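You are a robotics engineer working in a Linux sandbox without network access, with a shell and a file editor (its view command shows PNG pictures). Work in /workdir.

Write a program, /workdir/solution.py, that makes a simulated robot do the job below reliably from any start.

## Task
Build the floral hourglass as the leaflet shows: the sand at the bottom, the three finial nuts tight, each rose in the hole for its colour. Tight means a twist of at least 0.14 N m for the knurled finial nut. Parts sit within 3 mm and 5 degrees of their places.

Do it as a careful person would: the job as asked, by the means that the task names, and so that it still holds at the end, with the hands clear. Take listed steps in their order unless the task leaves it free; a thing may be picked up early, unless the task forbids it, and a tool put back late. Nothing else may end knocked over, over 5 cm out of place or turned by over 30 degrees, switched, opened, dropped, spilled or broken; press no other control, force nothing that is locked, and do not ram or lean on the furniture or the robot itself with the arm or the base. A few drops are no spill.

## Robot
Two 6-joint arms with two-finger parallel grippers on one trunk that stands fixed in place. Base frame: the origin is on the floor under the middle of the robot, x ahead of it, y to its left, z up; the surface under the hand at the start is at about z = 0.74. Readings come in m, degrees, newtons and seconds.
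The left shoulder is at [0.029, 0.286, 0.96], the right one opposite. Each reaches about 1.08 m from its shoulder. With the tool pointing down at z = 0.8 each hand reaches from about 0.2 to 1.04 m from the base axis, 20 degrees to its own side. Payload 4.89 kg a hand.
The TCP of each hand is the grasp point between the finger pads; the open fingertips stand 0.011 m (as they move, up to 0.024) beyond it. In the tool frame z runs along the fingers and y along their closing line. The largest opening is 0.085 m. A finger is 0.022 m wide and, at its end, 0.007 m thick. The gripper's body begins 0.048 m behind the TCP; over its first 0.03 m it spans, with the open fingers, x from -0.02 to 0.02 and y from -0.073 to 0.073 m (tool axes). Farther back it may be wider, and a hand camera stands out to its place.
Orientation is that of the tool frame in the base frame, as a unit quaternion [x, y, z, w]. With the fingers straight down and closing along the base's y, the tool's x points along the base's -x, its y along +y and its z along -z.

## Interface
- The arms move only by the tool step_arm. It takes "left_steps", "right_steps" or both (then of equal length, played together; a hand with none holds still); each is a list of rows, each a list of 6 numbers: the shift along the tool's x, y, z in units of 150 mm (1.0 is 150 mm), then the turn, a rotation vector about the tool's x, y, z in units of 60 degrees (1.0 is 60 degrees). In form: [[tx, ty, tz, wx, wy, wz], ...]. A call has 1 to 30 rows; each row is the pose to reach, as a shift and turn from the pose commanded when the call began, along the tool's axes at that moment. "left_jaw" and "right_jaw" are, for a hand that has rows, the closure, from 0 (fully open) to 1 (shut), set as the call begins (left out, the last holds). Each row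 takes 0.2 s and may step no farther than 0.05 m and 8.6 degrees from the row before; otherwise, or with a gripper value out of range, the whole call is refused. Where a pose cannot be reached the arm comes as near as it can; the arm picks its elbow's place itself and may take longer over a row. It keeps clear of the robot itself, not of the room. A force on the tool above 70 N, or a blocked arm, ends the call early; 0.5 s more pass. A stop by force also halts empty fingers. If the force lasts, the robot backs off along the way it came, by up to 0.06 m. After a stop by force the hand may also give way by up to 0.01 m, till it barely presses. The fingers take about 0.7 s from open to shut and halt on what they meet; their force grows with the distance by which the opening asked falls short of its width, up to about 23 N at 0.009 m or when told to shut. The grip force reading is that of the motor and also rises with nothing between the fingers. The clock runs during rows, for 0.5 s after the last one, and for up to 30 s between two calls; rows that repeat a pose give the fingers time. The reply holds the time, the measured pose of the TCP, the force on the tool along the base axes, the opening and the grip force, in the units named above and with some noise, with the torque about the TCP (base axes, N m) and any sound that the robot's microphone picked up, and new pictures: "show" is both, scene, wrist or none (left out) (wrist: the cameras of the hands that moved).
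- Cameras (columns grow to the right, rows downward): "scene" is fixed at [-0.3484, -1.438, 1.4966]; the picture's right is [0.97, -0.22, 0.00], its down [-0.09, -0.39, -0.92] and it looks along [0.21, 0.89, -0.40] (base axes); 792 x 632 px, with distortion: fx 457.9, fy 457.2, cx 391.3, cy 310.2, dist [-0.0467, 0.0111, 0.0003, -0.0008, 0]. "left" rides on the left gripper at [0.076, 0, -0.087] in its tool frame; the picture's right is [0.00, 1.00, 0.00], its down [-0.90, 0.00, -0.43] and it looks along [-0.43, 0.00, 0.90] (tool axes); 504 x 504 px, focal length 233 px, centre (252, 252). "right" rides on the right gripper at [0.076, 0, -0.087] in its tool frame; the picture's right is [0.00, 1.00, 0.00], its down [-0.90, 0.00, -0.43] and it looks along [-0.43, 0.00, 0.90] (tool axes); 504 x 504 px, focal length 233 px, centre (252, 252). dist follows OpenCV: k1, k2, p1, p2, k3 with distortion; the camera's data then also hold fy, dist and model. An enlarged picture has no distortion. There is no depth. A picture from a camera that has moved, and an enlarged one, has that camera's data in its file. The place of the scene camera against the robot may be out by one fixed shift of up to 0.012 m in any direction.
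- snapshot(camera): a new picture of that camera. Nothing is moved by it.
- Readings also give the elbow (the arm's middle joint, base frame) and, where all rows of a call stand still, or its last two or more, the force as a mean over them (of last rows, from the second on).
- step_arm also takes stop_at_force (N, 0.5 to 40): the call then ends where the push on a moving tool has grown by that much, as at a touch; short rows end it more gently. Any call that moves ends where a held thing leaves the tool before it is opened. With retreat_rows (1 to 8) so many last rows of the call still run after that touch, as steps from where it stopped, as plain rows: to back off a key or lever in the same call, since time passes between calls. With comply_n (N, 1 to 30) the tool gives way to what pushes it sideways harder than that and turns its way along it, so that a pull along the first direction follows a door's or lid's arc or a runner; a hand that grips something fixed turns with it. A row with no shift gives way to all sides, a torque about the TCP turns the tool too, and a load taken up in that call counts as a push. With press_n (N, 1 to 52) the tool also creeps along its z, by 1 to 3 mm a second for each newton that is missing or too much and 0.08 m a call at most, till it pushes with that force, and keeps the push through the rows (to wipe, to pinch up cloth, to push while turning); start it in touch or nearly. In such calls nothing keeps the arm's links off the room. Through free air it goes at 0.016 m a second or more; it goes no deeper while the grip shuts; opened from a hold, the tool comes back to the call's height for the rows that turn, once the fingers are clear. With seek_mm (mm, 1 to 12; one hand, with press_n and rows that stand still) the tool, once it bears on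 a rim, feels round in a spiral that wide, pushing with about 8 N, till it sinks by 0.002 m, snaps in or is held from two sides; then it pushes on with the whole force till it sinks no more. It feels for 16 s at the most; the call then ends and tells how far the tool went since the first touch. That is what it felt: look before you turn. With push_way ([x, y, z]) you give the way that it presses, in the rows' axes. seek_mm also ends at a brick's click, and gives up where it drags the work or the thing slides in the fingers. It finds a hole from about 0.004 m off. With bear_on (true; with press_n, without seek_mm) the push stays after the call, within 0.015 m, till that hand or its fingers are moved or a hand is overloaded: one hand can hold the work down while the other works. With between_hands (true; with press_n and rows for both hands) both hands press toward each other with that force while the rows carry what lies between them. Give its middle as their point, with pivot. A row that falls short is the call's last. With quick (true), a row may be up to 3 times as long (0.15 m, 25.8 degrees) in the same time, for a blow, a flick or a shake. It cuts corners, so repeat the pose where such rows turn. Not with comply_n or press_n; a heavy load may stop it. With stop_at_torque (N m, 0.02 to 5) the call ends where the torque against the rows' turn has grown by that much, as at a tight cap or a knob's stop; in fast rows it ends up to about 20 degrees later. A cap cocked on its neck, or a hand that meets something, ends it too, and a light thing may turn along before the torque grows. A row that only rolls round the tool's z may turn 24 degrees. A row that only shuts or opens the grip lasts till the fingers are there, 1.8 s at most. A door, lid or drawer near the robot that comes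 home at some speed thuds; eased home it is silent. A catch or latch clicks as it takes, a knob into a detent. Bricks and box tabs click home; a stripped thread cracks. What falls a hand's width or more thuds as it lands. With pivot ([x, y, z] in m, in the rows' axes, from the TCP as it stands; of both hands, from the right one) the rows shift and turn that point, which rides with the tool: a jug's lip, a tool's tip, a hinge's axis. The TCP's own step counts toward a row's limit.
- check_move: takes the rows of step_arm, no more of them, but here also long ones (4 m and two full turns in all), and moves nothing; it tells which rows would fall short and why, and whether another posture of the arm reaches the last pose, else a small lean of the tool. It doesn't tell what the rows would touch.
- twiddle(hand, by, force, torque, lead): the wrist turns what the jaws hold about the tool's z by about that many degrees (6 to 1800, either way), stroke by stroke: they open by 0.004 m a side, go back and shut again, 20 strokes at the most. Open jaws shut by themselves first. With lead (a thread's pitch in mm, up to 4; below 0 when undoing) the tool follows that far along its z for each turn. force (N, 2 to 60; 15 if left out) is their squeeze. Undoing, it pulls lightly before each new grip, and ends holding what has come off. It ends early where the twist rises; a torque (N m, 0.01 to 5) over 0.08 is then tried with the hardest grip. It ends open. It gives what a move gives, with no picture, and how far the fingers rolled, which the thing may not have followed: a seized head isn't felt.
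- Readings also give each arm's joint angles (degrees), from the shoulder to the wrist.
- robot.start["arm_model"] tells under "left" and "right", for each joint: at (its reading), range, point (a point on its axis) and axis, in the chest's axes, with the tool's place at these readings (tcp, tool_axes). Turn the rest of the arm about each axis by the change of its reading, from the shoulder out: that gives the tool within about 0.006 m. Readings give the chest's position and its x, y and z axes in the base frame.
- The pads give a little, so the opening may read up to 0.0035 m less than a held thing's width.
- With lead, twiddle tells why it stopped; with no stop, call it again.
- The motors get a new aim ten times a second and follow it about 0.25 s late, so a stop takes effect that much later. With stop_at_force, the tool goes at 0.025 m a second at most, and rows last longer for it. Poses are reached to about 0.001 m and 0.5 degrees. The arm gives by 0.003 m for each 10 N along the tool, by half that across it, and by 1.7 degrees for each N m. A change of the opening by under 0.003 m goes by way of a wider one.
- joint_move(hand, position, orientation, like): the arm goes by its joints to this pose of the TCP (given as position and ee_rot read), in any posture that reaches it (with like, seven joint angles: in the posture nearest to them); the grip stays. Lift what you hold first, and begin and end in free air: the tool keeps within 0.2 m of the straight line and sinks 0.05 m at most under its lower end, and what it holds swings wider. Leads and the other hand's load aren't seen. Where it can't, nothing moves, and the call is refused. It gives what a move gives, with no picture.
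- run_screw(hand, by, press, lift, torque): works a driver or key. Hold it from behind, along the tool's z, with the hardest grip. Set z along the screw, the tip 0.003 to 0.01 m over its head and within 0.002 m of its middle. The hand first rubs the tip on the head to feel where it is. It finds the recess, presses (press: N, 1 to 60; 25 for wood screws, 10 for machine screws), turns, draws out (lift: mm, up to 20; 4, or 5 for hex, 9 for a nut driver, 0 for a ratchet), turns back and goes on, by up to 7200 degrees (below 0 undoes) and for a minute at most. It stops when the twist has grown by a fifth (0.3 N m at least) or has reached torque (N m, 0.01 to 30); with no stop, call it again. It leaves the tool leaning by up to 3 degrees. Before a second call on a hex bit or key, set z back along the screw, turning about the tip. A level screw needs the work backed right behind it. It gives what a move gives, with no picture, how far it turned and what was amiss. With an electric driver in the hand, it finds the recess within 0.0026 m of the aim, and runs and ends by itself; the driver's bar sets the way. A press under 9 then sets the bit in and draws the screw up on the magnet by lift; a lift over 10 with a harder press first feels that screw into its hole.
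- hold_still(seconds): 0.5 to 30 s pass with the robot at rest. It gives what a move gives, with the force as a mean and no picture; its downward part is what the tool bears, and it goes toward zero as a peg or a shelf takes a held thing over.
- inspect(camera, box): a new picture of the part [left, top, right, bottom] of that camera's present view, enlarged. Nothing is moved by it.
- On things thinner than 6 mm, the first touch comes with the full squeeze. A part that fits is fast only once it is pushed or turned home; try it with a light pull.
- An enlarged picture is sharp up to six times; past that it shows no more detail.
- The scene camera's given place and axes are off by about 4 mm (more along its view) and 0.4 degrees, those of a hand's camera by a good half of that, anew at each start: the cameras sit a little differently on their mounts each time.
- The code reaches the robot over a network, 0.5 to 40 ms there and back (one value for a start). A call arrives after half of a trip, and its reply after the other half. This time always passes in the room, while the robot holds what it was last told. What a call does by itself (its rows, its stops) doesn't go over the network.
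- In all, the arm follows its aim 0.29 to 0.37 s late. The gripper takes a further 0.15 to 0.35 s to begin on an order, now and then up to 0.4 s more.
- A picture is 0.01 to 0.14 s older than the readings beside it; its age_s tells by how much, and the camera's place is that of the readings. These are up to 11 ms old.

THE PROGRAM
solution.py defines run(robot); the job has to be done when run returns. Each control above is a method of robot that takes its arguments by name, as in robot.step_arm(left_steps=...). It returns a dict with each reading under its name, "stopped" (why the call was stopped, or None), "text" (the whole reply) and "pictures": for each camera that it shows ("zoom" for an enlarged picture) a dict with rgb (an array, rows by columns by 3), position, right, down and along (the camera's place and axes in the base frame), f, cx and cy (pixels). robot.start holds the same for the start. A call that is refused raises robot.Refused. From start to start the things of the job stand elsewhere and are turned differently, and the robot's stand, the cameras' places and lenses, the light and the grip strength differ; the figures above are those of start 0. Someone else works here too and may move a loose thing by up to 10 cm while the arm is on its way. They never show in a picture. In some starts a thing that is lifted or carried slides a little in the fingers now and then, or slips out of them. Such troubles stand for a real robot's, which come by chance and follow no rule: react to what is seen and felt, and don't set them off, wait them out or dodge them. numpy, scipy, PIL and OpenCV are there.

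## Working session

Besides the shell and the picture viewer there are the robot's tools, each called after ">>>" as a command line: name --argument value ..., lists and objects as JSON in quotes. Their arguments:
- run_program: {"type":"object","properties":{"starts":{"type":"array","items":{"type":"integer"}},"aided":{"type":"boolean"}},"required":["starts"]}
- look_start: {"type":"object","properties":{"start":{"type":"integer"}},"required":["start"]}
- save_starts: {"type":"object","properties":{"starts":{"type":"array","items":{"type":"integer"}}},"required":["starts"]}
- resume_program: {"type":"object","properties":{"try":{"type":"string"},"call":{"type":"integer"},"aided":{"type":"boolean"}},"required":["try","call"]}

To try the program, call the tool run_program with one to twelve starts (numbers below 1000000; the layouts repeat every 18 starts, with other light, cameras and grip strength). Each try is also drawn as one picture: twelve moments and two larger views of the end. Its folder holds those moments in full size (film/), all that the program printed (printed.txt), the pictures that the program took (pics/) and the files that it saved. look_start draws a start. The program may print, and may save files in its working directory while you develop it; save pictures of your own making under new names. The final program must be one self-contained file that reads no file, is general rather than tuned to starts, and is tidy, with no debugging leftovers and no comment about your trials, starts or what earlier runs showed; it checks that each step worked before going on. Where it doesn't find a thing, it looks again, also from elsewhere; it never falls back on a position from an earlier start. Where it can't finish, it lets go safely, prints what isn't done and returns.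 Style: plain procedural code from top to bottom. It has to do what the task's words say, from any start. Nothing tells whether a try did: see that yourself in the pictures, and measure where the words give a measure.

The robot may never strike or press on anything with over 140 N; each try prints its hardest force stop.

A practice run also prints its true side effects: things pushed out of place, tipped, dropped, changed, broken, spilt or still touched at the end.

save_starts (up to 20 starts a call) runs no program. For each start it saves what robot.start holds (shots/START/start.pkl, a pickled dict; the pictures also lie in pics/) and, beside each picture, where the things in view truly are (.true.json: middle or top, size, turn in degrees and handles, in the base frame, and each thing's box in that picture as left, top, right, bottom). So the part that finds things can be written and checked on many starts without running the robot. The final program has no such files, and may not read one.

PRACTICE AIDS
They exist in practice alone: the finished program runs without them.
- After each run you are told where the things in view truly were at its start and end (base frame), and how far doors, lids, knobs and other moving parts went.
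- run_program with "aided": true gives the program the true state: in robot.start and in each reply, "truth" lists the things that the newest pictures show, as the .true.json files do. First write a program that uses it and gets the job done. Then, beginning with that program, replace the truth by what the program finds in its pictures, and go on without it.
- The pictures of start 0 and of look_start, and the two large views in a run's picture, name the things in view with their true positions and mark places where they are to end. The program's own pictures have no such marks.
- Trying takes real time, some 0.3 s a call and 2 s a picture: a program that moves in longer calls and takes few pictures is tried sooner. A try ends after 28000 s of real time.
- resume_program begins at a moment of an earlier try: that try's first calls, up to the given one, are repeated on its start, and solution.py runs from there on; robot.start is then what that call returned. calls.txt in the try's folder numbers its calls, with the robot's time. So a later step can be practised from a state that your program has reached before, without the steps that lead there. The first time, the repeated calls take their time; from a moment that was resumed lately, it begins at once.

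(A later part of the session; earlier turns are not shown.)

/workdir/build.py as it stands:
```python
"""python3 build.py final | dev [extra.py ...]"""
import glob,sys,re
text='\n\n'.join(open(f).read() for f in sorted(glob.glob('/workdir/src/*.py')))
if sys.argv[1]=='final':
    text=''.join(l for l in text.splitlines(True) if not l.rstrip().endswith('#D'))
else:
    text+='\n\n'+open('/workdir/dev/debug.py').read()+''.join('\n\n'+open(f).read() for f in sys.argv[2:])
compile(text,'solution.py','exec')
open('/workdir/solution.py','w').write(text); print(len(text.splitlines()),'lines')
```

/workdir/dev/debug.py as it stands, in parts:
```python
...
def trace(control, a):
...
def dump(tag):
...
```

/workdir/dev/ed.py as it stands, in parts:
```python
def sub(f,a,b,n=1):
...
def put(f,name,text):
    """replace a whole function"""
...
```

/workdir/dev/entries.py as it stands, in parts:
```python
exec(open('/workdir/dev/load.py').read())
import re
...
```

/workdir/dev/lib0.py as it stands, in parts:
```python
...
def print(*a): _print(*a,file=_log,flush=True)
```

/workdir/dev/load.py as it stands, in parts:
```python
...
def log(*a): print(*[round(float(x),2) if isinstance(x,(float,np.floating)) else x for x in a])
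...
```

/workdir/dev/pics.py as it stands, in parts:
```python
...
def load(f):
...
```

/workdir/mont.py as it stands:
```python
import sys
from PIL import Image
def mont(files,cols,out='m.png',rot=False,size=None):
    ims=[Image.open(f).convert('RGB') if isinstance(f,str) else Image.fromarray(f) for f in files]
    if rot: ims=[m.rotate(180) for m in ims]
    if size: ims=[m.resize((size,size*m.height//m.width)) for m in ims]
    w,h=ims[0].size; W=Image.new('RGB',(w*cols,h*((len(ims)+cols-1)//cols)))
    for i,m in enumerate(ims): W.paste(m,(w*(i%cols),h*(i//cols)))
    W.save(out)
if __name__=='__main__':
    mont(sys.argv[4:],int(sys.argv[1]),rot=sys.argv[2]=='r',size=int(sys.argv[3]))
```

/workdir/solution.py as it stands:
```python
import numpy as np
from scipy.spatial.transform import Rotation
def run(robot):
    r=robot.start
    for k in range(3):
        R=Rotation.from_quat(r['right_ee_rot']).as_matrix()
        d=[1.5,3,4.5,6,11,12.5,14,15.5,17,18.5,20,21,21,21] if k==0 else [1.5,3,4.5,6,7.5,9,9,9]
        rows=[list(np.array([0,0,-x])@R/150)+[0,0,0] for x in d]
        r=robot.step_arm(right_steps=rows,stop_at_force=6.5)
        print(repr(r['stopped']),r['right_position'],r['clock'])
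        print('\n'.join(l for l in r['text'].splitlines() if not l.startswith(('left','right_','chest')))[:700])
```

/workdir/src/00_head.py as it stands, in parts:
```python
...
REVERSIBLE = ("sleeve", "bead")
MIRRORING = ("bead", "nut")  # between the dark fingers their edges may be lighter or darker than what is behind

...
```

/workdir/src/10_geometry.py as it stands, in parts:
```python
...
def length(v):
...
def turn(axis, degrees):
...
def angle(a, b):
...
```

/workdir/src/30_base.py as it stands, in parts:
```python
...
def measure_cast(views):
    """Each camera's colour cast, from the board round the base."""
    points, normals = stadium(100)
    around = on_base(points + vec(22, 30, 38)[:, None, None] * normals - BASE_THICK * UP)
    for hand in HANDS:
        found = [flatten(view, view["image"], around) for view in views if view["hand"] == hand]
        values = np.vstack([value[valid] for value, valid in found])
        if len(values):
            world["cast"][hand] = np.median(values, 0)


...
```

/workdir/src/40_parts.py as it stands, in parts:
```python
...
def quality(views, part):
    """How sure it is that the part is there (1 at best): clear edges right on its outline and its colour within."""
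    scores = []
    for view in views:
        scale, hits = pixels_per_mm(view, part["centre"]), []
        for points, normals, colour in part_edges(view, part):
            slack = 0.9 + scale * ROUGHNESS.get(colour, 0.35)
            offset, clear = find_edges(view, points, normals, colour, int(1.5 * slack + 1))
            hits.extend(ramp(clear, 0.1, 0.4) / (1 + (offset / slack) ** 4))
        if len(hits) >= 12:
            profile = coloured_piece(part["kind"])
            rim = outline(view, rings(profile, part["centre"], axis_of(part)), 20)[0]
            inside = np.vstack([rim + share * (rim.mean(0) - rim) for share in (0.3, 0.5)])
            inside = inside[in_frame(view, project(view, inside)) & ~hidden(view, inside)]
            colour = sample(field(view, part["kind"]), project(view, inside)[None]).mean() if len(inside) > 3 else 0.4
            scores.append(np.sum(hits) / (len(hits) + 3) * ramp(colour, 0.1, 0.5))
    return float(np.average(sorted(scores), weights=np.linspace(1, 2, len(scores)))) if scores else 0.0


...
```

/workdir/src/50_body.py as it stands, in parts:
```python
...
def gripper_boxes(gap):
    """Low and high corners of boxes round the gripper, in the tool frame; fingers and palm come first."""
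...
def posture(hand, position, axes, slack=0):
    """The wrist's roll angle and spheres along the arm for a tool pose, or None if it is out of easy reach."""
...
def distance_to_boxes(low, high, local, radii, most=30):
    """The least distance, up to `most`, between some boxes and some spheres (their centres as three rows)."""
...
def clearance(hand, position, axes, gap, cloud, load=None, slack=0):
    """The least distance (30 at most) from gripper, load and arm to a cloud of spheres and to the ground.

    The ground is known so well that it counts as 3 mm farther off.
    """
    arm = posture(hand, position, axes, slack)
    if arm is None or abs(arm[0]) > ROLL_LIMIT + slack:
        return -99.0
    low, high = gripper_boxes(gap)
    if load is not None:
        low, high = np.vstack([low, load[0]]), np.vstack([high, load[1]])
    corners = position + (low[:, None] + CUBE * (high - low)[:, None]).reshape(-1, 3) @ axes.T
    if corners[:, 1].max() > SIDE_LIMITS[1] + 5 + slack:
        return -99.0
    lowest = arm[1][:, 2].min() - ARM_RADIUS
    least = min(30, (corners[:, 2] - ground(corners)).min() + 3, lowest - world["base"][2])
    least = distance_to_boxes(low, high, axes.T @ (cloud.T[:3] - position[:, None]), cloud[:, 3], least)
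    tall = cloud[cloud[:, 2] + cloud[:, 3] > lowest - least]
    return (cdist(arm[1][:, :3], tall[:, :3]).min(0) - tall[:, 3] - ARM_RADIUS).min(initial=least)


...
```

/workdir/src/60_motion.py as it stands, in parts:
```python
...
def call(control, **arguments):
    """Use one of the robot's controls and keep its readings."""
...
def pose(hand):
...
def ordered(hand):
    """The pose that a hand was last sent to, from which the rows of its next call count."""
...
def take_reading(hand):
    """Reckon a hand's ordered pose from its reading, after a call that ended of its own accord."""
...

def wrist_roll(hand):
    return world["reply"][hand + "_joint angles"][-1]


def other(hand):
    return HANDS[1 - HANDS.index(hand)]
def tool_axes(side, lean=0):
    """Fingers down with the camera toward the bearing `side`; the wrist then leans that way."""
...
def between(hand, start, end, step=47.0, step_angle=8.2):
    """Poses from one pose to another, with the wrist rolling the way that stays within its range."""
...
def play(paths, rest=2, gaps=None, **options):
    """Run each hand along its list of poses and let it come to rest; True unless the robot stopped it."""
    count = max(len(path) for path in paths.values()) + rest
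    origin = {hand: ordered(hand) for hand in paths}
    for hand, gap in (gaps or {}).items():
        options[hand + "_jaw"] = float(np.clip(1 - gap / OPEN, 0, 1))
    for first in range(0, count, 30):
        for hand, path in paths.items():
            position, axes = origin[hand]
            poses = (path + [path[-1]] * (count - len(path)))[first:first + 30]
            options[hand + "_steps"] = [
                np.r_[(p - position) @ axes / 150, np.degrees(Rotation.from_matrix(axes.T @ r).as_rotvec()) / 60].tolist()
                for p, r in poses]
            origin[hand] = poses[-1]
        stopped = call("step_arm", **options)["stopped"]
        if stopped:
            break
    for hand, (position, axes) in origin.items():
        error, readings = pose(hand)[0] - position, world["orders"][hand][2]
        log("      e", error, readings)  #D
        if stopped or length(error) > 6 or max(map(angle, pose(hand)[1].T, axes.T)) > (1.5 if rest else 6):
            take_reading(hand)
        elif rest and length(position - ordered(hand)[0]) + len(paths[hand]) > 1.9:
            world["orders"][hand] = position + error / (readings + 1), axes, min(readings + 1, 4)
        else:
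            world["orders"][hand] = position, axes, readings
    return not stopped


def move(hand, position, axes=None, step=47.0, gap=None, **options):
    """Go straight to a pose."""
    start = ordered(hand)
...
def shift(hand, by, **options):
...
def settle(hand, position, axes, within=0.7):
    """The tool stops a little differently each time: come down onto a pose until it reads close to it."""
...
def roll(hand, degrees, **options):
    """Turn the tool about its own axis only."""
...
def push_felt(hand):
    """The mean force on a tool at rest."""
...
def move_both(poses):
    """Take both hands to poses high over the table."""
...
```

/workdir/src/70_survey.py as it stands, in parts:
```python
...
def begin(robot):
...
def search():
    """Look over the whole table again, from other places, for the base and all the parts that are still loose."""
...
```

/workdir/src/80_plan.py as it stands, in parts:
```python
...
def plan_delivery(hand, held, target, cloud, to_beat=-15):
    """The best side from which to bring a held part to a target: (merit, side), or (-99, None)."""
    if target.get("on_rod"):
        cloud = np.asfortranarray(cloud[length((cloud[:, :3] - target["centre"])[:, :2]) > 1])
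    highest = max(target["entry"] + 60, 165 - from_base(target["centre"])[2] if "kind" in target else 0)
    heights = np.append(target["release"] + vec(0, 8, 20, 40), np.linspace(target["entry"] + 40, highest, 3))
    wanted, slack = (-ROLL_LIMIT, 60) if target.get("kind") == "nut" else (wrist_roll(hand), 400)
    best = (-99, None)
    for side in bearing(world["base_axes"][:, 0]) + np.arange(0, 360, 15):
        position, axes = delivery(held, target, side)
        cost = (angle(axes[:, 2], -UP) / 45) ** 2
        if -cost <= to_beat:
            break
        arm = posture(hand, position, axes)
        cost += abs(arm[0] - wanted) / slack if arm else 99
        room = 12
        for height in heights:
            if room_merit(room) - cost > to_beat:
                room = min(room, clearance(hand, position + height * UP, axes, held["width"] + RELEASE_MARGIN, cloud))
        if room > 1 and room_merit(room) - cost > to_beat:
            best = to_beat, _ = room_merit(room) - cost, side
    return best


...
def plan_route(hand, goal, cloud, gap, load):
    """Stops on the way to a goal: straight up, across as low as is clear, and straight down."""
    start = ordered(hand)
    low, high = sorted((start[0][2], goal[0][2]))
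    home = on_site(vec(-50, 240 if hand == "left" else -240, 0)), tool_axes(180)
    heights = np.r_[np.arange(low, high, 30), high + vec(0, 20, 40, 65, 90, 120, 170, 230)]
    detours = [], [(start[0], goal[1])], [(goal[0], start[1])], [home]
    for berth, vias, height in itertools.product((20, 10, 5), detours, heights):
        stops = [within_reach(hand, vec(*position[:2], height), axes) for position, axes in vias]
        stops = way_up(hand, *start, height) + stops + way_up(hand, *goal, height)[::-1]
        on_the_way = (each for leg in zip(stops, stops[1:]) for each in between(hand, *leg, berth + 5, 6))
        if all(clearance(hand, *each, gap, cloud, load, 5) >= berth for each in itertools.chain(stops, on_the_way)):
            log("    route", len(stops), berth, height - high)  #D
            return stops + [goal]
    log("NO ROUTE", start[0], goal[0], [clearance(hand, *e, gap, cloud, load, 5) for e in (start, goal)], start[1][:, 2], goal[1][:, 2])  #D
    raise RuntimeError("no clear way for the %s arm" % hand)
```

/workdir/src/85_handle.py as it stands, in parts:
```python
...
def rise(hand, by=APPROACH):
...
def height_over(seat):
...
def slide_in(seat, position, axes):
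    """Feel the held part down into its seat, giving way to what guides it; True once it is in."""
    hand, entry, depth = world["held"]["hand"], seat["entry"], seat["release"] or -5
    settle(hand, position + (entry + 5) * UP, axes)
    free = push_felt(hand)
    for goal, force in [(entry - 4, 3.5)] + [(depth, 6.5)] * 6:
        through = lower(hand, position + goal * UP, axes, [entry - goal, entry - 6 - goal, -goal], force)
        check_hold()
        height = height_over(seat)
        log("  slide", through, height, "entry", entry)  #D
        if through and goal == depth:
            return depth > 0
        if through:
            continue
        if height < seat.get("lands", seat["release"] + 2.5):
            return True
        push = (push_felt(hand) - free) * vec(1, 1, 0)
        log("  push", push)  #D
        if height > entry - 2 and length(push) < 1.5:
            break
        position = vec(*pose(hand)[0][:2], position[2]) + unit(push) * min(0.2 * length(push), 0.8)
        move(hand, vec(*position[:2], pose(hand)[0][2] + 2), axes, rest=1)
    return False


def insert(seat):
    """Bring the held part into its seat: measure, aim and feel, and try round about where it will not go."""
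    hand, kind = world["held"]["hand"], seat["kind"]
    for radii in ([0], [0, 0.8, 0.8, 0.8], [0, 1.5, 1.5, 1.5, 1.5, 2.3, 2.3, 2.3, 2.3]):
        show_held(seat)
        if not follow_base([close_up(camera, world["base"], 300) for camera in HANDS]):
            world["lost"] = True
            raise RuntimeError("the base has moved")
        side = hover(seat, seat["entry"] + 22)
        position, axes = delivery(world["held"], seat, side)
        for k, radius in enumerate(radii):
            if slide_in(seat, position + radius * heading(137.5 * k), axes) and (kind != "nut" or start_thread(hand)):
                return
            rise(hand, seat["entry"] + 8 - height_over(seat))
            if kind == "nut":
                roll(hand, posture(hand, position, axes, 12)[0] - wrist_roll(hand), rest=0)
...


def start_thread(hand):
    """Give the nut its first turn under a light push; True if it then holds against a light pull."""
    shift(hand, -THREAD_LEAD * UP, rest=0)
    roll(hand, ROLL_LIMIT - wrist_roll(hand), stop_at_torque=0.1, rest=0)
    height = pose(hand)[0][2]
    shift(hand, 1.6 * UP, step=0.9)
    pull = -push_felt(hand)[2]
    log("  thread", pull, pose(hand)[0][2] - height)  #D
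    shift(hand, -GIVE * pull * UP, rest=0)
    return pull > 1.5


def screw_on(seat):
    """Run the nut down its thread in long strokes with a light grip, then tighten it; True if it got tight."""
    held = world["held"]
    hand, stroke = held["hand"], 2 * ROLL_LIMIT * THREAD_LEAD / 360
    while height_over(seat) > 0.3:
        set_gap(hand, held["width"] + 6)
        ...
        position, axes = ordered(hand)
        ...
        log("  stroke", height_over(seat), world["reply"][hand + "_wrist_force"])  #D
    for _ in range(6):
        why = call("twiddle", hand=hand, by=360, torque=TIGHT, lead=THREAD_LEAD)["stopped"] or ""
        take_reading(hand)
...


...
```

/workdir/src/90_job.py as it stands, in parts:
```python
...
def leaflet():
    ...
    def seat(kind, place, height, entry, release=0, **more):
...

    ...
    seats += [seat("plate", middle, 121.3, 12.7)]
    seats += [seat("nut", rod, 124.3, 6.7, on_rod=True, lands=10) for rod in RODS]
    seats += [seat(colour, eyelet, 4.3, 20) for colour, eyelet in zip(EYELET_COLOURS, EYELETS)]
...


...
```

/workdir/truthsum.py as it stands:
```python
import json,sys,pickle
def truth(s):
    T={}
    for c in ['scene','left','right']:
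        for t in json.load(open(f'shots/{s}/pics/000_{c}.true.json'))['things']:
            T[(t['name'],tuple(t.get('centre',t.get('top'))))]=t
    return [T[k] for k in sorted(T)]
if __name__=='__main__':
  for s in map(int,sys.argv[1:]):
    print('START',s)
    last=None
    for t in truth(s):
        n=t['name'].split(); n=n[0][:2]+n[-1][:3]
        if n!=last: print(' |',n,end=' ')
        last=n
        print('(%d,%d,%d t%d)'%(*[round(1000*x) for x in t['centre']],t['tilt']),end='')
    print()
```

>>> resume_program --try "016_start10" --call 810

```text
start 10: the program ran to its end; ended at 1306 s after 3 calls; force stops 0; side effects: hg rose0 is still touched; picture: runs/017_start10/film.png
truly, at the start (base frame, m): sand glass middle [0.579, 0.134, 0.801], turned 81.0 degrees; brass top cup middle [0.533, -0.25, 0.764], turned -90.0 degrees; fluted pillar sleeve middle [0.426, 0.181, 0.771], turned -164.0 degrees; fluted pillar sleeve middle [0.461, 0.383, 0.746], turned -1.0 degrees; large pearl bead middle [0.267, -0.207, 0.748], turned 77.0 degrees; fluted pillar sleeve middle [0.309, -0.043, 0.771], turned -77.0 degrees; large pearl bead middle [0.496, 0.132, 0.757], turned -124.0 degrees; fluted pillar sleeve middle [0.64, 0.157, 0.762], turned 69.0 degrees; marble top plate middle [0.518, 0.265, 0.775], turned -90.0 degrees; pink silk rose head middle [0.585, -0.279, 0.773], turned 37.0 degrees; cream silk rose head middle [0.355, -0.28, 0.76], turned -53.0 degrees; pink silk rose head middle [0.405, -0.296, 0.76], turned -140.0 degrees; cream silk rose head middle [0.339, -0.454, 0.757], turned 26.0 degrees; orange silk rose head middle [0.582, -0.438, 0.76], turned 105.0 degrees; knurled finial nut middle [0.267, -0.145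, 0.751], turned 25.0 degrees; knurled finial nut middle [0.333, -0.162, 0.76], turned 105.0 degrees
truly, at the end (base frame, m): sand glass middle [0.478, -0.051, 0.825], turned -9.0 degrees; brass top cup middle [0.479, -0.05, 0.875], turned -90.0 degrees; fluted pillar sleeve middle [0.457, -0.012, 0.795], turned 151.0 degrees; fluted pillar sleeve middle [0.457, -0.089, 0.857], turned -113.0 degrees; large pearl bead middle [0.457, -0.088, 0.826], turned -26.0 degrees; fluted pillar sleeve middle [0.456, -0.013, 0.857], turned -46.0 degrees; fluted pillar sleeve middle [0.522, -0.051, 0.857], turned -48.0 degrees; large pearl bead middle [0.522, -0.051, 0.826], turned -102.0 degrees; fluted pillar sleeve middle [0.522, -0.051, 0.795], turned 51.0 degrees; fluted pillar sleeve middle [0.456, -0.088, 0.795], turned 131.0 degrees; large pearl bead middle [0.457, -0.012, 0.826], turned 97.0 degrees; marble top plate middle [0.478, -0.051, 0.894], turned 150.0 degrees; pink silk rose head middle [0.449, -0.136, 0.779], turned 65.0 degrees; cream silk rose head middle [0.497, -0.156, 0.777], turned 30.0 degrees; pink silk rose head middle [0.496, 0.054, 0.777], turned -102.0 degrees; cream silk rose head middle [0.448, 0.034, 0.777], turned -104.0 degrees
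None [0.4404, -0.1381, 0.7981] 1303.0
clock: 1303.0
right hand out of reach, approached as far as the arm can: row 10 (row 10: the arm would meet the robot's body; short by 0.004 m and 0.0 degrees)
right joints allow a turn about the tool's z of: [170.0, -180.0]
None [0.4404, -0.1381, 0.7981] 1304.2
clock: 1304.2
right hand out of reach, approached as far as the arm can: row 3 (row 3: the arm would meet the robot's body; short by 0.004 m and 0.0 degrees)
right joints allow a turn about the tool's z of: [170.0, -180.0]
None [0.4404, -0.1381, 0.7981] 1305.5
clock: 1305.5
right hand out of reach, approached as far as the arm can: row 3 (row 3: the arm would meet the robot's body; short by 0.004 m and 0.0 degrees)
right joints allow a turn about the tool's z of: [170.0, -180.0]
```

```bash
cd /workdir && cat > dev/x_reach.py <<'E'
def run(robot):
    begin(robot)
    rng=np.random.default_rng(1); out=[]
    move_both([(vec(520, s*330, 1080), tool_axes(180)) for s in (1,-1)])
    for hand,s in zip(HANDS,(1,-1)):
        move_both([(vec(520, s*200, 1000), tool_axes(180)) if h==hand else (vec(450,-s*480,1100),tool_axes(180)) for h in HANDS])
        n=0
        while n<450:
            p=vec(rng.uniform(220,560),s*rng.uniform(-160,500),rng.uniform(750,1100) if n%3==0 else rng.uniform(750,900))
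            ax=tool_axes(rng.uniform(0,360),rng.uniform(0,62))@turn(UP,rng.uniform(-180,180))
            a=posture(hand,p,ax)
            if a is None or abs(a[0])>120: continue
            if length(a[1][:8,:2]).min()>330 and rng.random()<0.8: continue
            n+=1
            p0,a0=ordered(hand)
            path=between(hand,(p0,a0),(p,ax),60,20)
            rows=[np.r_[(q-p0)@a0/150,np.degrees(Rotation.from_matrix(a0.T@r).as_rotvec())/60].tolist() for q,r in path]
            try: t=robot.check_move(**{hand+'_steps':rows})['text']
            except robot.Refused as e: t='REF '+str(e)
            out.append((hand,p,ax,len(rows),t))
    pickle.dump((out,world['shoulder']),open('reach.pkl','wb'))
E
python3 build.py dev dev/x_reach.py
```

```text
1942 lines
```

>>> run_program --starts '[10]'

```text
start 10: the program ran to its end; ended at 41 s after 903 calls; force stops 0; side effects: none; picture: runs/018_start10/film.png
truly, at the start (base frame, m): sand glass middle [0.579, 0.134, 0.801], turned 81.0 degrees; brass top cup middle [0.533, -0.25, 0.764], turned -90.0 degrees; fluted pillar sleeve middle [0.426, 0.181, 0.771], turned -164.0 degrees; fluted pillar sleeve middle [0.461, 0.383, 0.746], turned -1.0 degrees; large pearl bead middle [0.267, -0.207, 0.748], turned 77.0 degrees; fluted pillar sleeve middle [0.309, -0.043, 0.771], turned -77.0 degrees; large pearl bead middle [0.496, 0.132, 0.757], turned -124.0 degrees; fluted pillar sleeve middle [0.64, 0.157, 0.762], turned 69.0 degrees; marble top plate middle [0.518, 0.265, 0.775], turned -90.0 degrees; pink silk rose head middle [0.585, -0.279, 0.773], turned 37.0 degrees; cream silk rose head middle [0.355, -0.28, 0.76], turned -53.0 degrees; pink silk rose head middle [0.405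, -0.296, 0.76], turned -140.0 degrees; cream silk rose head middle [0.339, -0.454, 0.757], turned 26.0 degrees; orange silk rose head middle [0.582, -0.438, 0.76], turned 105.0 degrees; knurled finial nut middle [0.267, -0.145, 0.751], turned 25.0 degrees; knurled finial nut middle [0.333, -0.162, 0.76], turned 105.0 degrees
truly, at the end (base frame, m): sand glass middle [0.579, 0.134, 0.801], turned 81.0 degrees; brass top cup middle [0.533, -0.25, 0.764], turned -90.0 degrees; fluted pillar sleeve middle [0.426, 0.181, 0.771], turned -164.0 degrees; fluted pillar sleeve middle [0.461, 0.383, 0.746], turned -1.0 degrees; large pearl bead middle [0.267, -0.207, 0.748], turned 77.0 degrees; fluted pillar sleeve middle [0.309, -0.043, 0.771], turned -77.0 degrees; large pearl bead middle [0.496, 0.132, 0.757], turned -124.0 degrees; fluted pillar sleeve middle [0.64, 0.157, 0.762], turned 69.0 degrees; marble top plate middle [0.518, 0.265, 0.775], turned -90.0 degrees; pink silk rose head middle [0.585, -0.279, 0.773], turned 37.0 degrees; cream silk rose head middle [0.355, -0.28, 0.76], turned -53.0 degrees; pink silk rose head middle [0.405, -0.296, 0.76], turned -140.0 degrees; cream silk rose head middle [0.339, -0.454, 0.757], turned 26.0 degrees; orange silk rose head middle [0.582, -0.438, 0.76], turned 105.0 degrees; knurled finial nut middle [0.267, -0.145, 0.751], turned 25.0 degrees; knurled finial nut middle [0.333, -0.162, 0.76], turned 105.0 degrees
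```

```bash
cd /workdir && cat dev/load.py; cat > /tmp/r.py <<'E'
exec(open('/workdir/dev/load.py').read())
import pickle,re,collections
out,sh=pickle.load(open('runs/018_start10/reach.pkl','rb')); world['shoulder']=sh
print(sh)
c=collections.Counter(re.sub(r'[-\d.]+(, [-\d.]+)*','#',' '.join(l for l in t.splitlines() if not l.startswith('clock')))[:260] for *_,t in out)
for k,v in c.most_common(14): print(v,k)
E
python3 /tmp/r.py
```

```text
import glob,sys,pickle,time
sys.path.insert(0,'/workdir')
from mont import mont
import numpy as np
np.set_printoptions(precision=2,suppress=True,linewidth=200)
for _f in sorted(glob.glob('/workdir/src/*.py')):
    exec(compile(open(_f).read(),_f,'exec'))
def log(*a): print(*[round(float(x),2) if isinstance(x,(float,np.floating)) else x for x in a])
def reset():
    world['mount']={h:np.zeros(10) for h in HANDS}; world['cast']={h:vec(5,0,.2) for h in HANDS}
def old_view(h,p):
    M=np.array([p['right'],p['down'],p['along']]); c=np.array([[0,1,0],[-0.9028,0,-0.43],[-0.43,0,0.9028]])
    R=M.T@c; pos=np.array(p['position'])-R@[0.076,0,-0.087]
    o='left' if h=='right' else 'right'
    r={h+'_position':pos,h+'_ee_rot':Rotation.from_matrix(R).as_quat(),h+'_finger_gap':0.085,o+'_position':[0,0,3],o+'_ee_rot':[0,1,0,0],o+'_finger_gap':0.085}
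    return make_view(p,h,r)
def read_run(path):
    """views by id (lazily made) and world dumps"""
    V={};W=[]
    f=open(f'/workdir/runs/{path}/views.pkl','rb')
    while True:
        try: x=pickle.load(f)
        except Exception: break
        if x[0]=='view': V[x[1]]=x[2:]
        else: W.append(x[1:])
    return V,W
def mk(V,i):
    pic,h,r=V[i]; pic=dict(pic); pic['rgb']=cv2.imdecode(pic['rgb'],1); v=make_view(pic,h,r); v['id']=i; return v
def draw(v,parts,box=None,scale=1):
    im=cv2.resize(v['rgb'],None,fx=scale,fy=scale,interpolation=cv2.INTER_CUBIC)
    for p in parts:
        for pts,n,c in part_edges(v,p,60):
            for a in (project(v,pts)+.5)*scale-.5:
                x,y=np.int32(a.round()); im[y,x]=(0,255,255)
    return im
def crop(v,p,size=160):
    c=project(v,p['centre']); r=pixels_per_mm(v,p['centre'])*(length(hull_points(p)-p['centre']).max()+5); s=size/2/r
    g=(np.arange(size)-size/2)/s; im=sample(v['rgb'],np.dstack(np.meshgrid(g,g))+c).copy()
    for pts,n,_ in part_edges(v,p,60):
        for a in (project(v,pts)-c)*s+size/2:
            x,y=np.clip(np.int32(a.round()),0,size-1); im[y,x]=(0,255,255)
    return im
def desc(p): return '%s(%.1f,%.1f,%.1f t%.0f/%.0f s%.2f)'%(p['kind'],*p['centre'],angle(axis_of(p),UP),bearing(axis_of(p)),p.get('score',0))
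KIND={'sand glass':'glass','brass top cup':'cup','fluted pillar sleeve':'sleeve','large pearl bead':'bead','marble top plate':'plate','pink silk rose head':'pink','cream silk rose head':'cream','orange silk rose head':'orange','knurled finial nut':'nut'}
from truthsum import truth as _truth
STARTS=(0,1,2,4,5,7,8,9,10,11,13,16)
def setup(s):
    global log
    V,W=read_run(f'011_start{s}'); world.update(pickle.load(open('/workdir/dev/cal.pkl','rb'))[s]); world.update(parts=[],placed=[],fixed=np.zeros((0,4)))
    S=[mk(V,i) for i in range(3,21)]; l=log; log=lambda *a:0; find_board(S); log=l
    T=[(KIND[t['name']],np.array(t['centre'])*1000,t['tilt']) for t in _truth(s)]
    if s==10: T+=[('sleeve',vec(262,281,762),0),('bead',vec(276,238,748),0)]
    return V,S,T
{'left': array([ 59.7, 420.1, 960. ]), 'right': array([  59.7, -419.9,  960. ])}
863 every row is in reach
14 right hand would fall short: row # (row #: the arm would meet the robot's body; short by # m and # degrees; no clear posture reaches the last pose from here; it does with the tool turned by [#] degrees about the base axes)
7 left hand would fall short: row # (row #: the arm would meet the other arm; short by # m and # degrees; no clear posture reaches the last pose from here; it does with the tool turned by [#] degrees about the base axes)
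7 right hand would fall short: row # (row #: the arm would meet the other arm; short by # m and # degrees; no clear posture reaches the last pose from here; it does with the tool turned by [#] degrees about the base axes)
5 left hand would fall short: row # (row #: the arm would meet the robot's body; short by # m and # degrees; no clear posture reaches the last pose from here; it does with the tool turned by [#] degrees about the base axes)
3 right hand would fall short: row # (row #: joint # at its end (# is at the shoulder); short by # m and # degrees; another posture of the arm reaches the last pose)
1 right hand would fall short: row # (row #: the arm would meet the other arm; short by # m and # degrees; no clear posture reaches the last pose from here)
```

```bash
cd /workdir && cat > /tmp/r.py <<'E'
exec(open('/workdir/dev/load.py').read())
import pickle,re,collections
np.set_printoptions(precision=0)
out,sh=pickle.load(open('runs/018_start10/reach.pkl','rb')); world['shoulder']=sh
rows=[]
for h,p,ax,n,t in out:
    S=posture(h,p,ax)[1][:,:3]
    d=np.hypot(np.maximum(S[:,0]-0,0),np.maximum(np.abs(S[:,1])-100,0)); k=d[:11].argmin()
    m=re.search(r"row (\d+): the arm would meet the robot's body; short by ([\d.]+)",t)
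    rows.append((d[k],h,k,S[k],(int(m[1]),n,float(m[2])) if m else ('ok' if 'every' in t else 'other')))
rows.sort(key=lambda r:r[0])
for i,r in enumerate(rows):
    if i<26 or not isinstance(r[-1],str): print(i,round(r[0]),*r[1:])
E
python3 /tmp/r.py
```

```text
0 20 left 4 [ 20.  50. 906.] ok
1 27 left 4 [  26.  108. 1187.] ok
2 29 right 4 [ 29. -22. 951.] (7, 7, 0.022)
3 38 left 4 [ 38.  82. 890.] ok
4 40 right 4 [ 40. -29. 965.] (7, 7, 0.017)
5 42 left 4 [ 42. 102. 991.] ok
6 47 left 2 [ 35. 132. 951.] (6, 6, 0.013)
7 48 left 4 [  48.   29. 1026.] ok
8 53 left 4 [  53.  -40. 1112.] ok
9 54 left 4 [  54.  -34. 1156.] ok
10 55 left 3 [ 55. 103. 972.] (7, 7, 0.022)
11 59 left 4 [  59.  -10. 1268.] other
12 60 left 4 [  60.  -77. 1206.] other
13 64 right 4 [  64.   36. 1081.] other
14 67 left 4 [  67.  -82. 1002.] other
15 70 right 4 [  70.  -19. 1006.] ok
16 71 right 4 [  71.  -22. 1168.] ok
17 72 left 4 [  72.  -55. 1061.] ok
18 76 right 2 [  76. -100.  968.] (6, 6, 0.007)
19 76 left 4 [ 76.  67. 898.] ok
20 80 left 4 [ 80.  34. 982.] ok
21 82 left 4 [  82.   67. 1035.] ok
22 82 right 4 [  78. -125. 1031.] ok
23 82 right 4 [ 82.   7. 983.] (7, 7, 0.019)
24 85 right 4 [  85.  -29. 1068.] ok
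25 89 left 4 [  89.   35. 1010.] ok
29 98 right 4 [  97. -111.  976.] (7, 7, 0.014)
32 99 right 4 [ 99. -63. 997.] (8, 8, 0.024)
34 105 right 4 [ 102. -122.  824.] (8, 8, 0.023)
42 111 left 4 [111. 108. 946.] (8, 8, 0.003)
61 128 right 4 [ 128.   75. 1004.] (8, 8, 0.01)
74 139 right 4 [ 109. -186.  792.] (6, 6, 0.038)
96 153 left 4 [133. 175. 800.] (5, 5, 0.031)
100 155 right 4 [ 102. -216.  820.] (6, 6, 0.02)
110 159 right 4 [ 151. -148.  846.] (7, 7, 0.004)
171 183 right 4 [183. -30. 882.] (5, 5, 0.003)
502 268 right 4 [268. -85. 918.] (8, 8, 0.005)
610 298 left 4 [219. 302. 836.] (5, 5, 0.012)
711 339 right 4 [ 338. -123.  893.] (4, 4, 0.007)
```

```bash
cd /workdir && cat > /tmp/r.py <<'E'
exec(open('/workdir/dev/load.py').read())
import pickle,re,collections
np.set_printoptions(precision=0)
out,sh=pickle.load(open('runs/018_start10/reach.pkl','rb')); world['shoulder']=sh
rows=[]
out.append(('right',vec(440,-138,795),tool_axes(195,56),1,"row 1: the arm would meet the robot's body; short by 0.003"))
for h,p,ax,n,t in out:
    ro,S=posture(h,p,ax); S=S[:,:3]
    m=re.search(r"row (\d+): the arm would meet the robot's body; short by ([\d.]+)",t)
    if not m and 'every' not in t: continue
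    fore=np.linspace(S[6],S[-1],30); 
    d1=cdist(S[:3],fore).min()
    d2=cdist(S[:5],np.linspace(sh[h],S[-1],30)).min()
    fe=S[6]; e=S[-1]
    rows.append((bool(m),round(d1),round(d2),round(length(fe-sh[h])),round(ro),round(angle(ax[:,2],-UP)),round(angle(e-fe,S[2]+20*ax[:,2]-S[4])),round(angle(S[6]-S[5],ax[:,2])),fe,e,m and m[2]))
for r in rows:
    if r[0]: print(*r)
A=np.array([r[1:8] for r in rows if not r[0]]); print(np.percentile(A,[0,2,10,50,90,98,100],axis=0))
E
python3 /tmp/r.py
```

```text
True 122 178 192 -81 58 8 126 [215. 436. 847.] [ 422.  457. 1179.] 0.012
True 165 291 301 87 22 82 89 [229. 171. 952.] [ 175.  250. 1332.] 0.003
True 142 248 246 -13 42 103 48 [159. 196. 972.] [ 124.  276. 1355.] 0.022
True 131 242 272 -34 57 19 58 [229. 268. 811.] [ 331.  177. 1179.] 0.031
True 128 226 207 20 56 27 49 [140. 251. 871.] [ 198.  132. 1240.] 0.013
True 130 219 258 -9 59 7 70 [ 208. -276.  805.] [ 329. -158. 1158.] 0.038
True 130 352 405 68 58 106 32 [ 413. -234.  893.] [ 317. -284. 1270.] 0.007
True 140 257 282 -74 52 31 83 [ 250. -238.  858.] [ 286. -203. 1247.] 0.004
True 139 219 198 98 49 64 44 [ 158. -252.  922.] [ 181. -214. 1311.] 0.007
True 129 344 392 69 60 110 30 [162. -42. 952.] [ 121. -191. 1313.] 0.022
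True 133 336 382 59 56 134 37 [172. -54. 960.] [ 126. -203. 1319.] 0.017
True 137 252 303 87 61 21 85 [ 217. -192.  838.] [ 248. -147. 1226.] 0.023
True 157 387 496 80 34 153 65 [256.  34. 998.] [ 159. -191. 1304.] 0.01
True 132 198 213 30 53 8 73 [ 193. -315.  832.] [ 350. -190. 1169.] 0.02
True 129 358 407 47 61 84 31 [298. -98. 887.] [ 236. -182. 1265.] 0.003
True 156 283 296 -47 26 110 64 [ 218. -170.  975.] [ 153. -273. 1348.] 0.014
True 128 341 389 -95 61 117 29 [ 362. -180.  916.] [ 270. -254. 1290.] 0.005
True 143 357 421 -26 44 138 49 [212. -27. 978.] [ 142. -208. 1319.] 0.019
True 161 318 350 -10 21 116 69 [ 224. -113.  997.] [ 141. -267. 1348.] 0.024
True 136 214 236 5 56 15 82 [ 249. -335.  848.] [ 368. -282. 1217.] 0.003
[[ 129.  210.  192. -120.    0.   28.   31.]
 [ 132.  219.  205. -114.    1.   49.   36.]
 [ 143.  256.  258.  -95.    5.   85.   50.]
 [ 163.  350.  406.   -1.   28.  137.   84.]
 [ 168.  400.  571.   96.   55.  170.  110.]
 [ 168.  403.  667.  115.   60.  178.  131.]
 [ 169.  406.  787.  119.   62.  180.  151.]]
```

```bash
cd /workdir && cat > /tmp/r.py <<'E'
exec(open('/workdir/dev/load.py').read())
import pickle,re,collections
np.set_printoptions(precision=0)
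out,sh=pickle.load(open('runs/018_start10/reach.pkl','rb')); world['shoulder']=sh
rows=[]
out.append(('right',vec(440,-138,795),tool_axes(195,56),1,"row 1: the arm would meet the robot's body; short by 0.003"))
for h,p,ax,n,t in out:
    ro,S=posture(h,p,ax); S=S[:,:3]
    m=re.search(r"row (\d+): the arm would meet the robot's body; short by ([\d.]+)",t)
    if not m and 'every' not in t: continue
    lo,hi=gripper_boxes(85.); 
    fore=np.linspace(S[6],S[-1],60)
    d1=distance_to_boxes(lo,hi,ax.T@(fore-p).T,np.zeros(60),300)
    C=p+(lo[:,None]+CUBE*(hi-lo)[:,None]).reshape(-1,3)@ax.T
    rows.append((bool(m),round(d1),round(cdist(S[:3],fore).min()),round(C[:,0].min()),round(S[:7,0].min()),round(S[6,0]),m and m[2]))
for r in rows:
    if r[0]: print(*r)
A=np.array([r[1:6] for r in rows if not r[0]]); print(np.percentile(A,[0,2,5,10,20,50],axis=0))
E
python3 /tmp/r.py
```

```text
True 186 122 307 215 215 0.012
True 134 165 136 111 229 0.003
True 85 142 75 31 159 0.022
True 89 131 226 133 229 0.031
True 51 128 97 15 140 0.013
True 98 130 194 109 208 0.038
True 57 130 408 338 413 0.007
True 115 140 218 151 250 0.004
True 79 139 118 36 158 0.007
True 54 129 97 29 162 0.022
True 67 133 76 40 172 0.017
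True 132 137 112 102 217 0.023
True 105 157 95 128 256 0.01
True 102 132 177 102 193 0.02
True 57 129 274 183 298 0.003
True 76 156 139 97 218 0.014
True 57 128 351 268 362 0.005
True 46 143 133 82 212 0.019
True 104 161 126 99 224 0.024
True 129 136 274 187 249 0.003
[[ 18. 129.  81.  20.  80.]
 [ 37. 132. 116.  83. 185.]
 [ 55. 136. 141. 114. 203.]
 [ 69. 143. 163. 142. 237.]
 [ 91. 151. 190. 178. 268.]
 [131. 163. 255. 252. 339.]]
```

```bash
cd /workdir && grep -H "SETBACK\|GIVEUP" runs/01[2-6]_*/log.txt | sed 's/runs.//; s/.log.txt//' | cut -c1-130; grep -H "held thing left" runs/01[2-6]_*/log.txt | sed 's/runs.//; s/.log.txt//' | cut -c1-130
```

```text
013_start6:1235.4 SETBACK the fingers met something above the cream rose
013_start6:1289.3 SETBACK no clear way for the right arm
013_start6:1289.3 SETBACK no clear way for the right arm
013_start6:1289.3 SETBACK no clear way for the right arm
013_start6:1289.3 SETBACK no clear way for the right arm
013_start6:1289.3 SETBACK no clear way for the right arm
013_start6:1289.3 SETBACK no clear way for the right arm
013_start6:1289.3 SETBACK no clear way for the right arm
013_start6:1289.3 SETBACK no clear way for the right arm
013_start6:1289.3 SETBACK no clear way for the right arm
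013_start6:1289.3 SETBACK no clear way for the right arm
013_start6:1289.3 SETBACK no clear way for the right arm
013_start6:1289.3 SETBACK no clear way for the right arm
013_start7: 552.8 SETBACK the glass does not go in
013_start7:1410.7 SETBACK the sleeve does not go in
013_start7:1841.2 SETBACK the sleeve does not go in
013_start7:2296.0 SETBACK the sleeve does not go in
013_start7:2742.0 SETBACK the sleeve does not go in
013_start7:3192.2 SETBACK the sleeve does not go in
013_start7:3626.3 SETBACK the sleeve does not go in
013_start7:4046.8 SETBACK the sleeve does not go in
013_start7:4473.9 SETBACK the sleeve does not go in
013_start7:4912.7 SETBACK the sleeve does not go in
013_start7:5335.2 SETBACK the sleeve does not go in
013_start7:5767.9 SETBACK the sleeve does not go in
013_start7:6203.6 SETBACK the sleeve does not go in
013_start9: 547.9 SETBACK the fingers missed the bead
013_start9: 579.8 SETBACK the bead is not where it was
013_start9:1492.8 SETBACK the nut does not go in
013_start9:1540.4 SETBACK the nut is not where it was
013_start9:1763.3 SETBACK there is no way to take the nut
013_start9:1794.5 SETBACK there is no way to take the nut
013_start9:1823.4 SETBACK there is no way to take the nut
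013_start9:1852.5 SETBACK there is no way to take the nut
013_start9:1878.8 SETBACK there is no way to take the nut
013_start9:1903.0 SETBACK there is no way to take the nut
013_start9:1929.7 SETBACK there is no way to take the nut
013_start9:1958.6 SETBACK there is no way to take the nut
013_start9:1984.4 SETBACK there is no way to take the nut
013_start9:2012.3 SETBACK there is no way to take the nut
013_start9:2043.4 SETBACK there is no way to take the nut
013_start9:2071.9 SETBACK there is no way to take the nut
016_start10: 480.0 SETBACK there is no room to put the sleeve as it is held
016_start10:1429.1 SETBACK the pink rose does not go in
016_start10:1585.1 SETBACK the pink rose does not go in
016_start12: 933.6 SETBACK the nut slipped out
016_start12:1052.7 GIVEUP Traceback (most recent call last):
016_start17: 748.0 SETBACK the nut slipped out
016_start17:1012.2 SETBACK the nut does not go in
016_start17:1290.3 SETBACK the nut does not go in
016_start17:1485.5 SETBACK the nut does not go in
016_start17:1769.4 SETBACK the nut does not go in
016_start17:1785.9 SETBACK the nut is not where it was
016_start8: 882.1 SETBACK the fingers missed the nut
016_start8:1037.5 SETBACK the nut is not where it was
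016_start8:1108.5 SETBACK no clear way for the left arm
016_start8:1108.5 SETBACK no clear way for the left arm
016_start8:1108.5 SETBACK no clear way for the left arm
016_start8:1108.5 SETBACK no clear way for the left arm
016_start8:1108.5 SETBACK no clear way for the left arm
016_start8:1108.5 SETBACK no clear way for the left arm
016_start8:1108.5 SETBACK no clear way for the left arm
016_start8:1108.5 SETBACK no clear way for the left arm
016_start8:1108.5 SETBACK no clear way for the left arm
016_start8:1108.5 SETBACK no clear way for the left arm
016_start8:1108.5 SETBACK no clear way for the left arm
016_start8:1108.5 GIVEUP Traceback (most recent call last):
016_start12: 924.5       . 579 r 14 {} [657.2 -88.5 936.2] F [-0.6, 1.1, 0.2] Tz -0.05 gap 0.0 j7 158.0 stopped in row 3 (right ha
016_start17: 739.8       . 507 r 14 {} [606.2 -10.6 936.5] F [-0.2, 0.2, 0.4] Tz -0.03 gap 0.0 j7 135.1 stopped in row 4 (right ha
```

```bash
cd /workdir && grep -B14 -m1 "NO ROUTE" runs/016_start8/log.txt | grep -v "^ *[0-9.]* *\(v\|e\) " | cut -c1-250; grep -B12 -A6 "SETBACK there is no room" runs/016_start10/log.txt | grep -v "^ *[0-9.]* *\(v\|e\) " | cut -c1-250
```

```text
1101.4   slide False 8.51 entry 6.7
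1102.2       . 710 l 1 {} [554.5 -87.8 923.4] F [1.2, 0.7, 1.3] Tz -0.01 gap 22.0 j7 139.5 
1103.2       . 711 l 2 {'stop_at_torque': 0.1} [554.6 -86.6 923.5] F [-0.1, -0.7, -1.0] Tz 0.02 gap 22.0 j7 111.1 
1104.6       . 712 l 4 {} [554.8 -86.8 925.4] F [-0.2, 0.2, -0.1] Tz -0.02 gap 22.0 j7 111.2 
1105.7   thread 0.16 1.9
1106.5       . 714 l 1 {} [554.8 -86.8 925.4] F [-0.1, -1.0, -0.7] Tz 0.05 gap 22.0 j7 111.2 
1107.3       . 715 l 1 {} [554.7 -87.6 929. ] F [-0.8, 1.1, -0.2] Tz 0.03 gap 22.0 j7 111.3 
1108.5       . 716 l 11 {} [554.8 -86.7 927.8] F [0.9, -1.1, -0.2] Tz 0.02 gap 22.0 j7 175.1 
1108.5 NO ROUTE [554.8 -86.7 927.8] [555.9 -86.9 946.6] [-99.0, np.float64(22.194203567504882)] [ 0. -0. -1.] [ 0.  0. -1.]
 476.9       . 343 l 23 {} [438.4 -78.7 945.4] F [0.3, 0.2, -0.5] Tz -0.01 gap 12.9 j7 10.2 
 476.9     route 4 20 20.0
 480.0       . 345 l 12 {} [435.  -93.5 945.5] F [0.2, -0.2, -0.6] Tz 0.01 gap 12.9 j7 64.1 
 480.0   held [(array([1.7, 0.4, 0.2]), np.float64(0.2), [0.85, 0.0, 0.75]), (array([1.7, 0.4, 0.2]), np.float64(0.2), [0.85, 0.0, 0.75])] [138, 139, 140]
 480.0   follow [-0.4 -0.2] 0.13 0.92 [141, 142]
 480.0 SETBACK there is no room to put the sleeve as it is held
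 480.0   deliver -1.32 120.05
 480.0     route 4 20 20.0
 485.2       . 350 l 19 {} [453.4 171.3 803.3] F [0.4, -0.1, 0.4] Tz -0.02 gap 12.9 j7 -58.4 
 488.1       . 351 l 19 {'stop_at_force': 3.5} [453.5 171.9 779.2] F [-0.7, 0.0, 0.3] Tz -0.02 gap 12.9 j7 -58.5 stopped in row 12 (left hand): the force on the tool changed by as much as was asked; the commanded pose now lies on the row's line, as f
```

```bash
cd /workdir && cat > /tmp/e.py <<'E'
exec(open('/workdir/dev/ed.py').read())
put('60','wrist_roll','''
def wrist_roll(hand):
    """The angle of the last joint, counted about the tool's z."""
    return world["reply"][hand + "_joint angles"][-1] * (-1 if hand == "left" else 1)
''')
sub('60','''        stopped = call("step_arm", **options)["stopped"]
        if stopped:
            break
''','''        reply = call("step_arm", **options)
        fell_short = "out of reach" in reply["text"]
        stopped = reply["stopped"] or fell_short
        if stopped:
            break
''')
sub('60','''            world["orders"][hand] = position, axes, readings
    return not stopped
''','''            world["orders"][hand] = position, axes, readings
        if fell_short and len(paths) == 1:
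            world["dead_ends"][hand].append(pose(hand))
            raise RuntimeError("the %s arm does not get there" % hand)
    return not stopped
''')
sub('70','''    for hand in HANDS:
        take_reading(hand)
''','''    world["dead_ends"] = {hand: [] for hand in HANDS}
    for hand in HANDS:
        take_reading(hand)
''')
sub('50','''    if arm is None or abs(arm[0]) > ROLL_LIMIT + slack:
        return -99.0
''','''    if arm is None or abs(arm[0]) > ROLL_LIMIT + slack:
        return -99.0
    if any(length(position - p) < 35 and np.trace(axes.T @ r) > 2.75 for p, r in world["dead_ends"][hand]):
        return -99.0
''')
sub('50','''    The ground is known so well that it counts as 3 mm farther off.
''','''    The ground is known so well that it counts as 3 mm farther off. There is no room near a pose where the arm
    has fallen short.
''')
sub('80','''        if all(clearance(hand, *each, gap, cloud, load, 5) >= berth for each in itertools.chain(stops, on_the_way)):
''','''        slack = 5 if berth > 5 else 12
        if all(clearance(hand, *each, gap, cloud, load, slack) >= berth for each in itertools.chain(stops, on_the_way)):
''')
put('85','start_thread','''
def start_thread(hand):
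    """Give the nut its first turn under a light push; True if it then holds against a light pull."""
    shift(hand, -THREAD_LEAD * UP, rest=0)
    roll(hand, ROLL_LIMIT - wrist_roll(hand), stop_at_torque=0.1, rest=0)
    height = pose(hand)[0][2]
    for _ in range(6):
        shift(hand, 1.1 * UP, rest=0)
        pull = -push_felt(hand)[2]
        log("  thread", pull, pose(hand)[0][2] - height)  #D
        if pull > 2.5:
            shift(hand, -GIVE * pull * UP, rest=0)
            return True
        if pose(hand)[0][2] > height + 2:
            break
    return False
''')
sub('85','settle(hand, position + (entry + 5) * UP, axes)','settle(hand, position + (entry + 7) * UP, axes)')
sub('85','rise(hand, seat["entry"] + 8 - height_over(seat))','rise(hand, seat["entry"] + 10 - height_over(seat))')
sub('85','''    for _ in range(6):
        why = call(''','''    for _ in range(9):
        why = call(''')
sub('90','lands=10','lands=7.5')
sub('40','''            scores.append(np.sum(hits)''','''            if part["kind"] in MIRRORING and "hand" in part:
                colour = max(colour, 0.4)
            scores.append(np.sum(hits)''')
sub('00','''MIRRORING = ("bead", "nut")  # between the dark fingers their edges may be lighter or darker than what is behind''','''MIRRORING = ("bead", "nut")  # between the fingers their shade and tint depend on what they mirror''')
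E
python3 /tmp/e.py; cat dev/heldset.py | head -30; cat dev/sum.py; cat src/30_base.py | sed -n '75,113p'
```

```text
exec(open('/workdir/dev/load.py').read())
import re
def held_cases(r):
    V,W=read_run(r); H=[w for w in W if w[0]=='held']; k=0
    for l in open(f'/workdir/runs/{r}/log.txt'):
        w=l.split()
        if len(w)>2 and w[1]=='STEP': n=0
        if len(w)>2 and w[1]=='held':
            ids=eval(l[l.rindex('['):]); n+=1
            if k>=len(H): break
            world.update(H[k][1]); k+=1
            held=world['held']; out=[]
            for i in ids:
                v=mk(V,i); p,R=tool_pose(V[i][2],held['hand'])
                out.append(dict(v,eye=(v['eye']-p)@R,axes=v['axes']@R,grippers=[((q-p)@R,R.T@s,g) for q,s,g in v['grippers']]))
            yield n,held,out
"""one line per step"""
import sys,re
import numpy as np
num=lambda s:[float(x) for x in re.findall(r'-?\d+\.?\d*',re.sub(r'float\d+','',s))]
for r in sys.argv[1:]:
    print('==',r); out=''; F=(0,0)
    for l in open(f'/workdir/runs/{r}/log.txt'):
        w=l.split()
        if len(w)<2: continue
        k=w[1]; rest=l.split(k,1)[1]
        if k=='STEP':
            if out: print(out,'F%.0f@%d'%F if F[0]>5 else '')
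            out='%4.0f %s'%(float(w[0]),w[2][:5]); F=(0,0)
        elif not out: continue
        elif k=='.':
            f=num(rest.split(' F ')[1].split(']')[0]); F=max(F,(np.hypot(*f[:2]),int(w[2])))
        elif k=='look': m=re.findall(r't(\d+)/\S+ s(\S+)\)',rest)[1]; out+=' [t%s %s'%(m[0],m[1][1:])
        elif k=='plan': out+=' %s%.0f%s]'%(w[2][0],float(w[3]),'' if 'direct' in l else 'S')
        elif k=='held':
            n=num(rest.split('])]')[0]); n=n[:len(n)//2]; out+=' h'+('(%.0f,%.0f,%.0f|%.0f)'%tuple(n[:4]) if max(map(abs,n[:3]))>2 or n[3]>6 else '')+''.join('%d'%min(9,10*x) for x in n[4:])
        elif k=='slide': n=num(rest); out+=' .' if w[2]=='True' else ' F%.0f'%n[0]
        elif k=='push': n=num(rest); out+=('(%.0f,%.0f)'%(n[0],n[1]) if np.hypot(n[0],n[1])>1.5 else '')
        elif k=='seated': n=num(rest); out+=' s%d%d'%(10*n[3],10*n[7])
        elif k=='thread': out+=' th%s'%w[2]
        elif k=='stroke': out+='/%.0f'%float(w[2])
        elif k=='twiddle': out+=' tw%.1f:%s%s'%(float(w[2]),w[3][:-2],'!' if 'asked' in l else '' if 'None' in l else '?'+rest[-40:].strip())
        elif k=='follow': n=num(rest); out+=' b%d'%(10*n[3])+('(%g,%g,%.1f)'%tuple(n[:3]) if np.hypot(n[0],n[1])+abs(n[2])*1.8>0.7 else '')
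        elif k in('SETBACK','SEARCH','ASIDE','GIVEUP','NO','Traceback'): out+=' '+k[:4]+':'+rest.strip()[-22:]
        if len(out)>420: out=out[:420]
    print(out,'F%.0f@%d'%F,'end',l[:20])
                offset, clear = find_edges(view, points, normals, colour, reach)
                way = pull_directions(view, points, normals)
                first = 4 + 10 * HANDS.index(view["hand"])
                rows = np.zeros((len(points), 24))
                rows[:, [0, 1, 3]] = way
                rows[:, 2] = np.cross(points - world["base"], way)[:, 2]
                rows[:, first:first + 3] = -way @ view["axes"].T
                rows[:, first + 3:first + 6] = -np.cross(points - view["eye"], way) @ view["axes"].T
                rows[:, first + 6] = ((project(view, points) - view["middle"]) * normals).sum(1)
                rows[:, first + 7:first + 10] = -way
                weight = clear / (1 + (offset / (0.25 * reach)) ** 2) ** 2 / (0.25 * reach) ** 2
                normal_matrix += rows.T @ (rows * weight[:, None])
                pull += rows.T @ (offset * weight)
                agree.extend((clear > 0.2) & (np.abs(offset) < 1.2))
        step = np.linalg.solve(normal_matrix, pull)
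        total += step
        place_base(world["base"] + step[[0, 1, 3]], turn_by(step[2] * UP) @ world["base_axes"])
        for k, hand in enumerate(HANDS):
            world["mount"][hand] = world["mount"][hand] + step[4 + 10 * k:14 + 10 * k]
        for view in views:
            aim(view)
    if cameras_too: log("calibrated", np.mean(agree), world["base"], bearing(world["base_axes"][:, 0]), [world["mount"][h] * [1, 1, 1, 57, 57, 57, 100, 1, 1, 1] for h in HANDS])  #D
    return np.mean(agree)


def place_base(origin, axes):
    world.update(base=origin, base_axes=axes)
    for seat in world["seats"]:
        seat["centre"] = on_base(seat["place"])


def follow_base(views):
    """Keep track of the base, which may get pushed; False if the views do not show it near its place."""
    origin, axes, eyelets = world["base"], world["base_axes"], on_base(EYELETS)
    share = fit_base(views)
    log("  follow", (world["base"] - origin)[:2], bearing((axes.T @ world["base_axes"])[:, 0]), share, [v["id"] for v in views[:2]])  #D
    if share < 0.4 or length(on_base(EYELETS) - eyelets).max() < 0.8:
        place_base(origin, axes)
    return share >= 0.4
```

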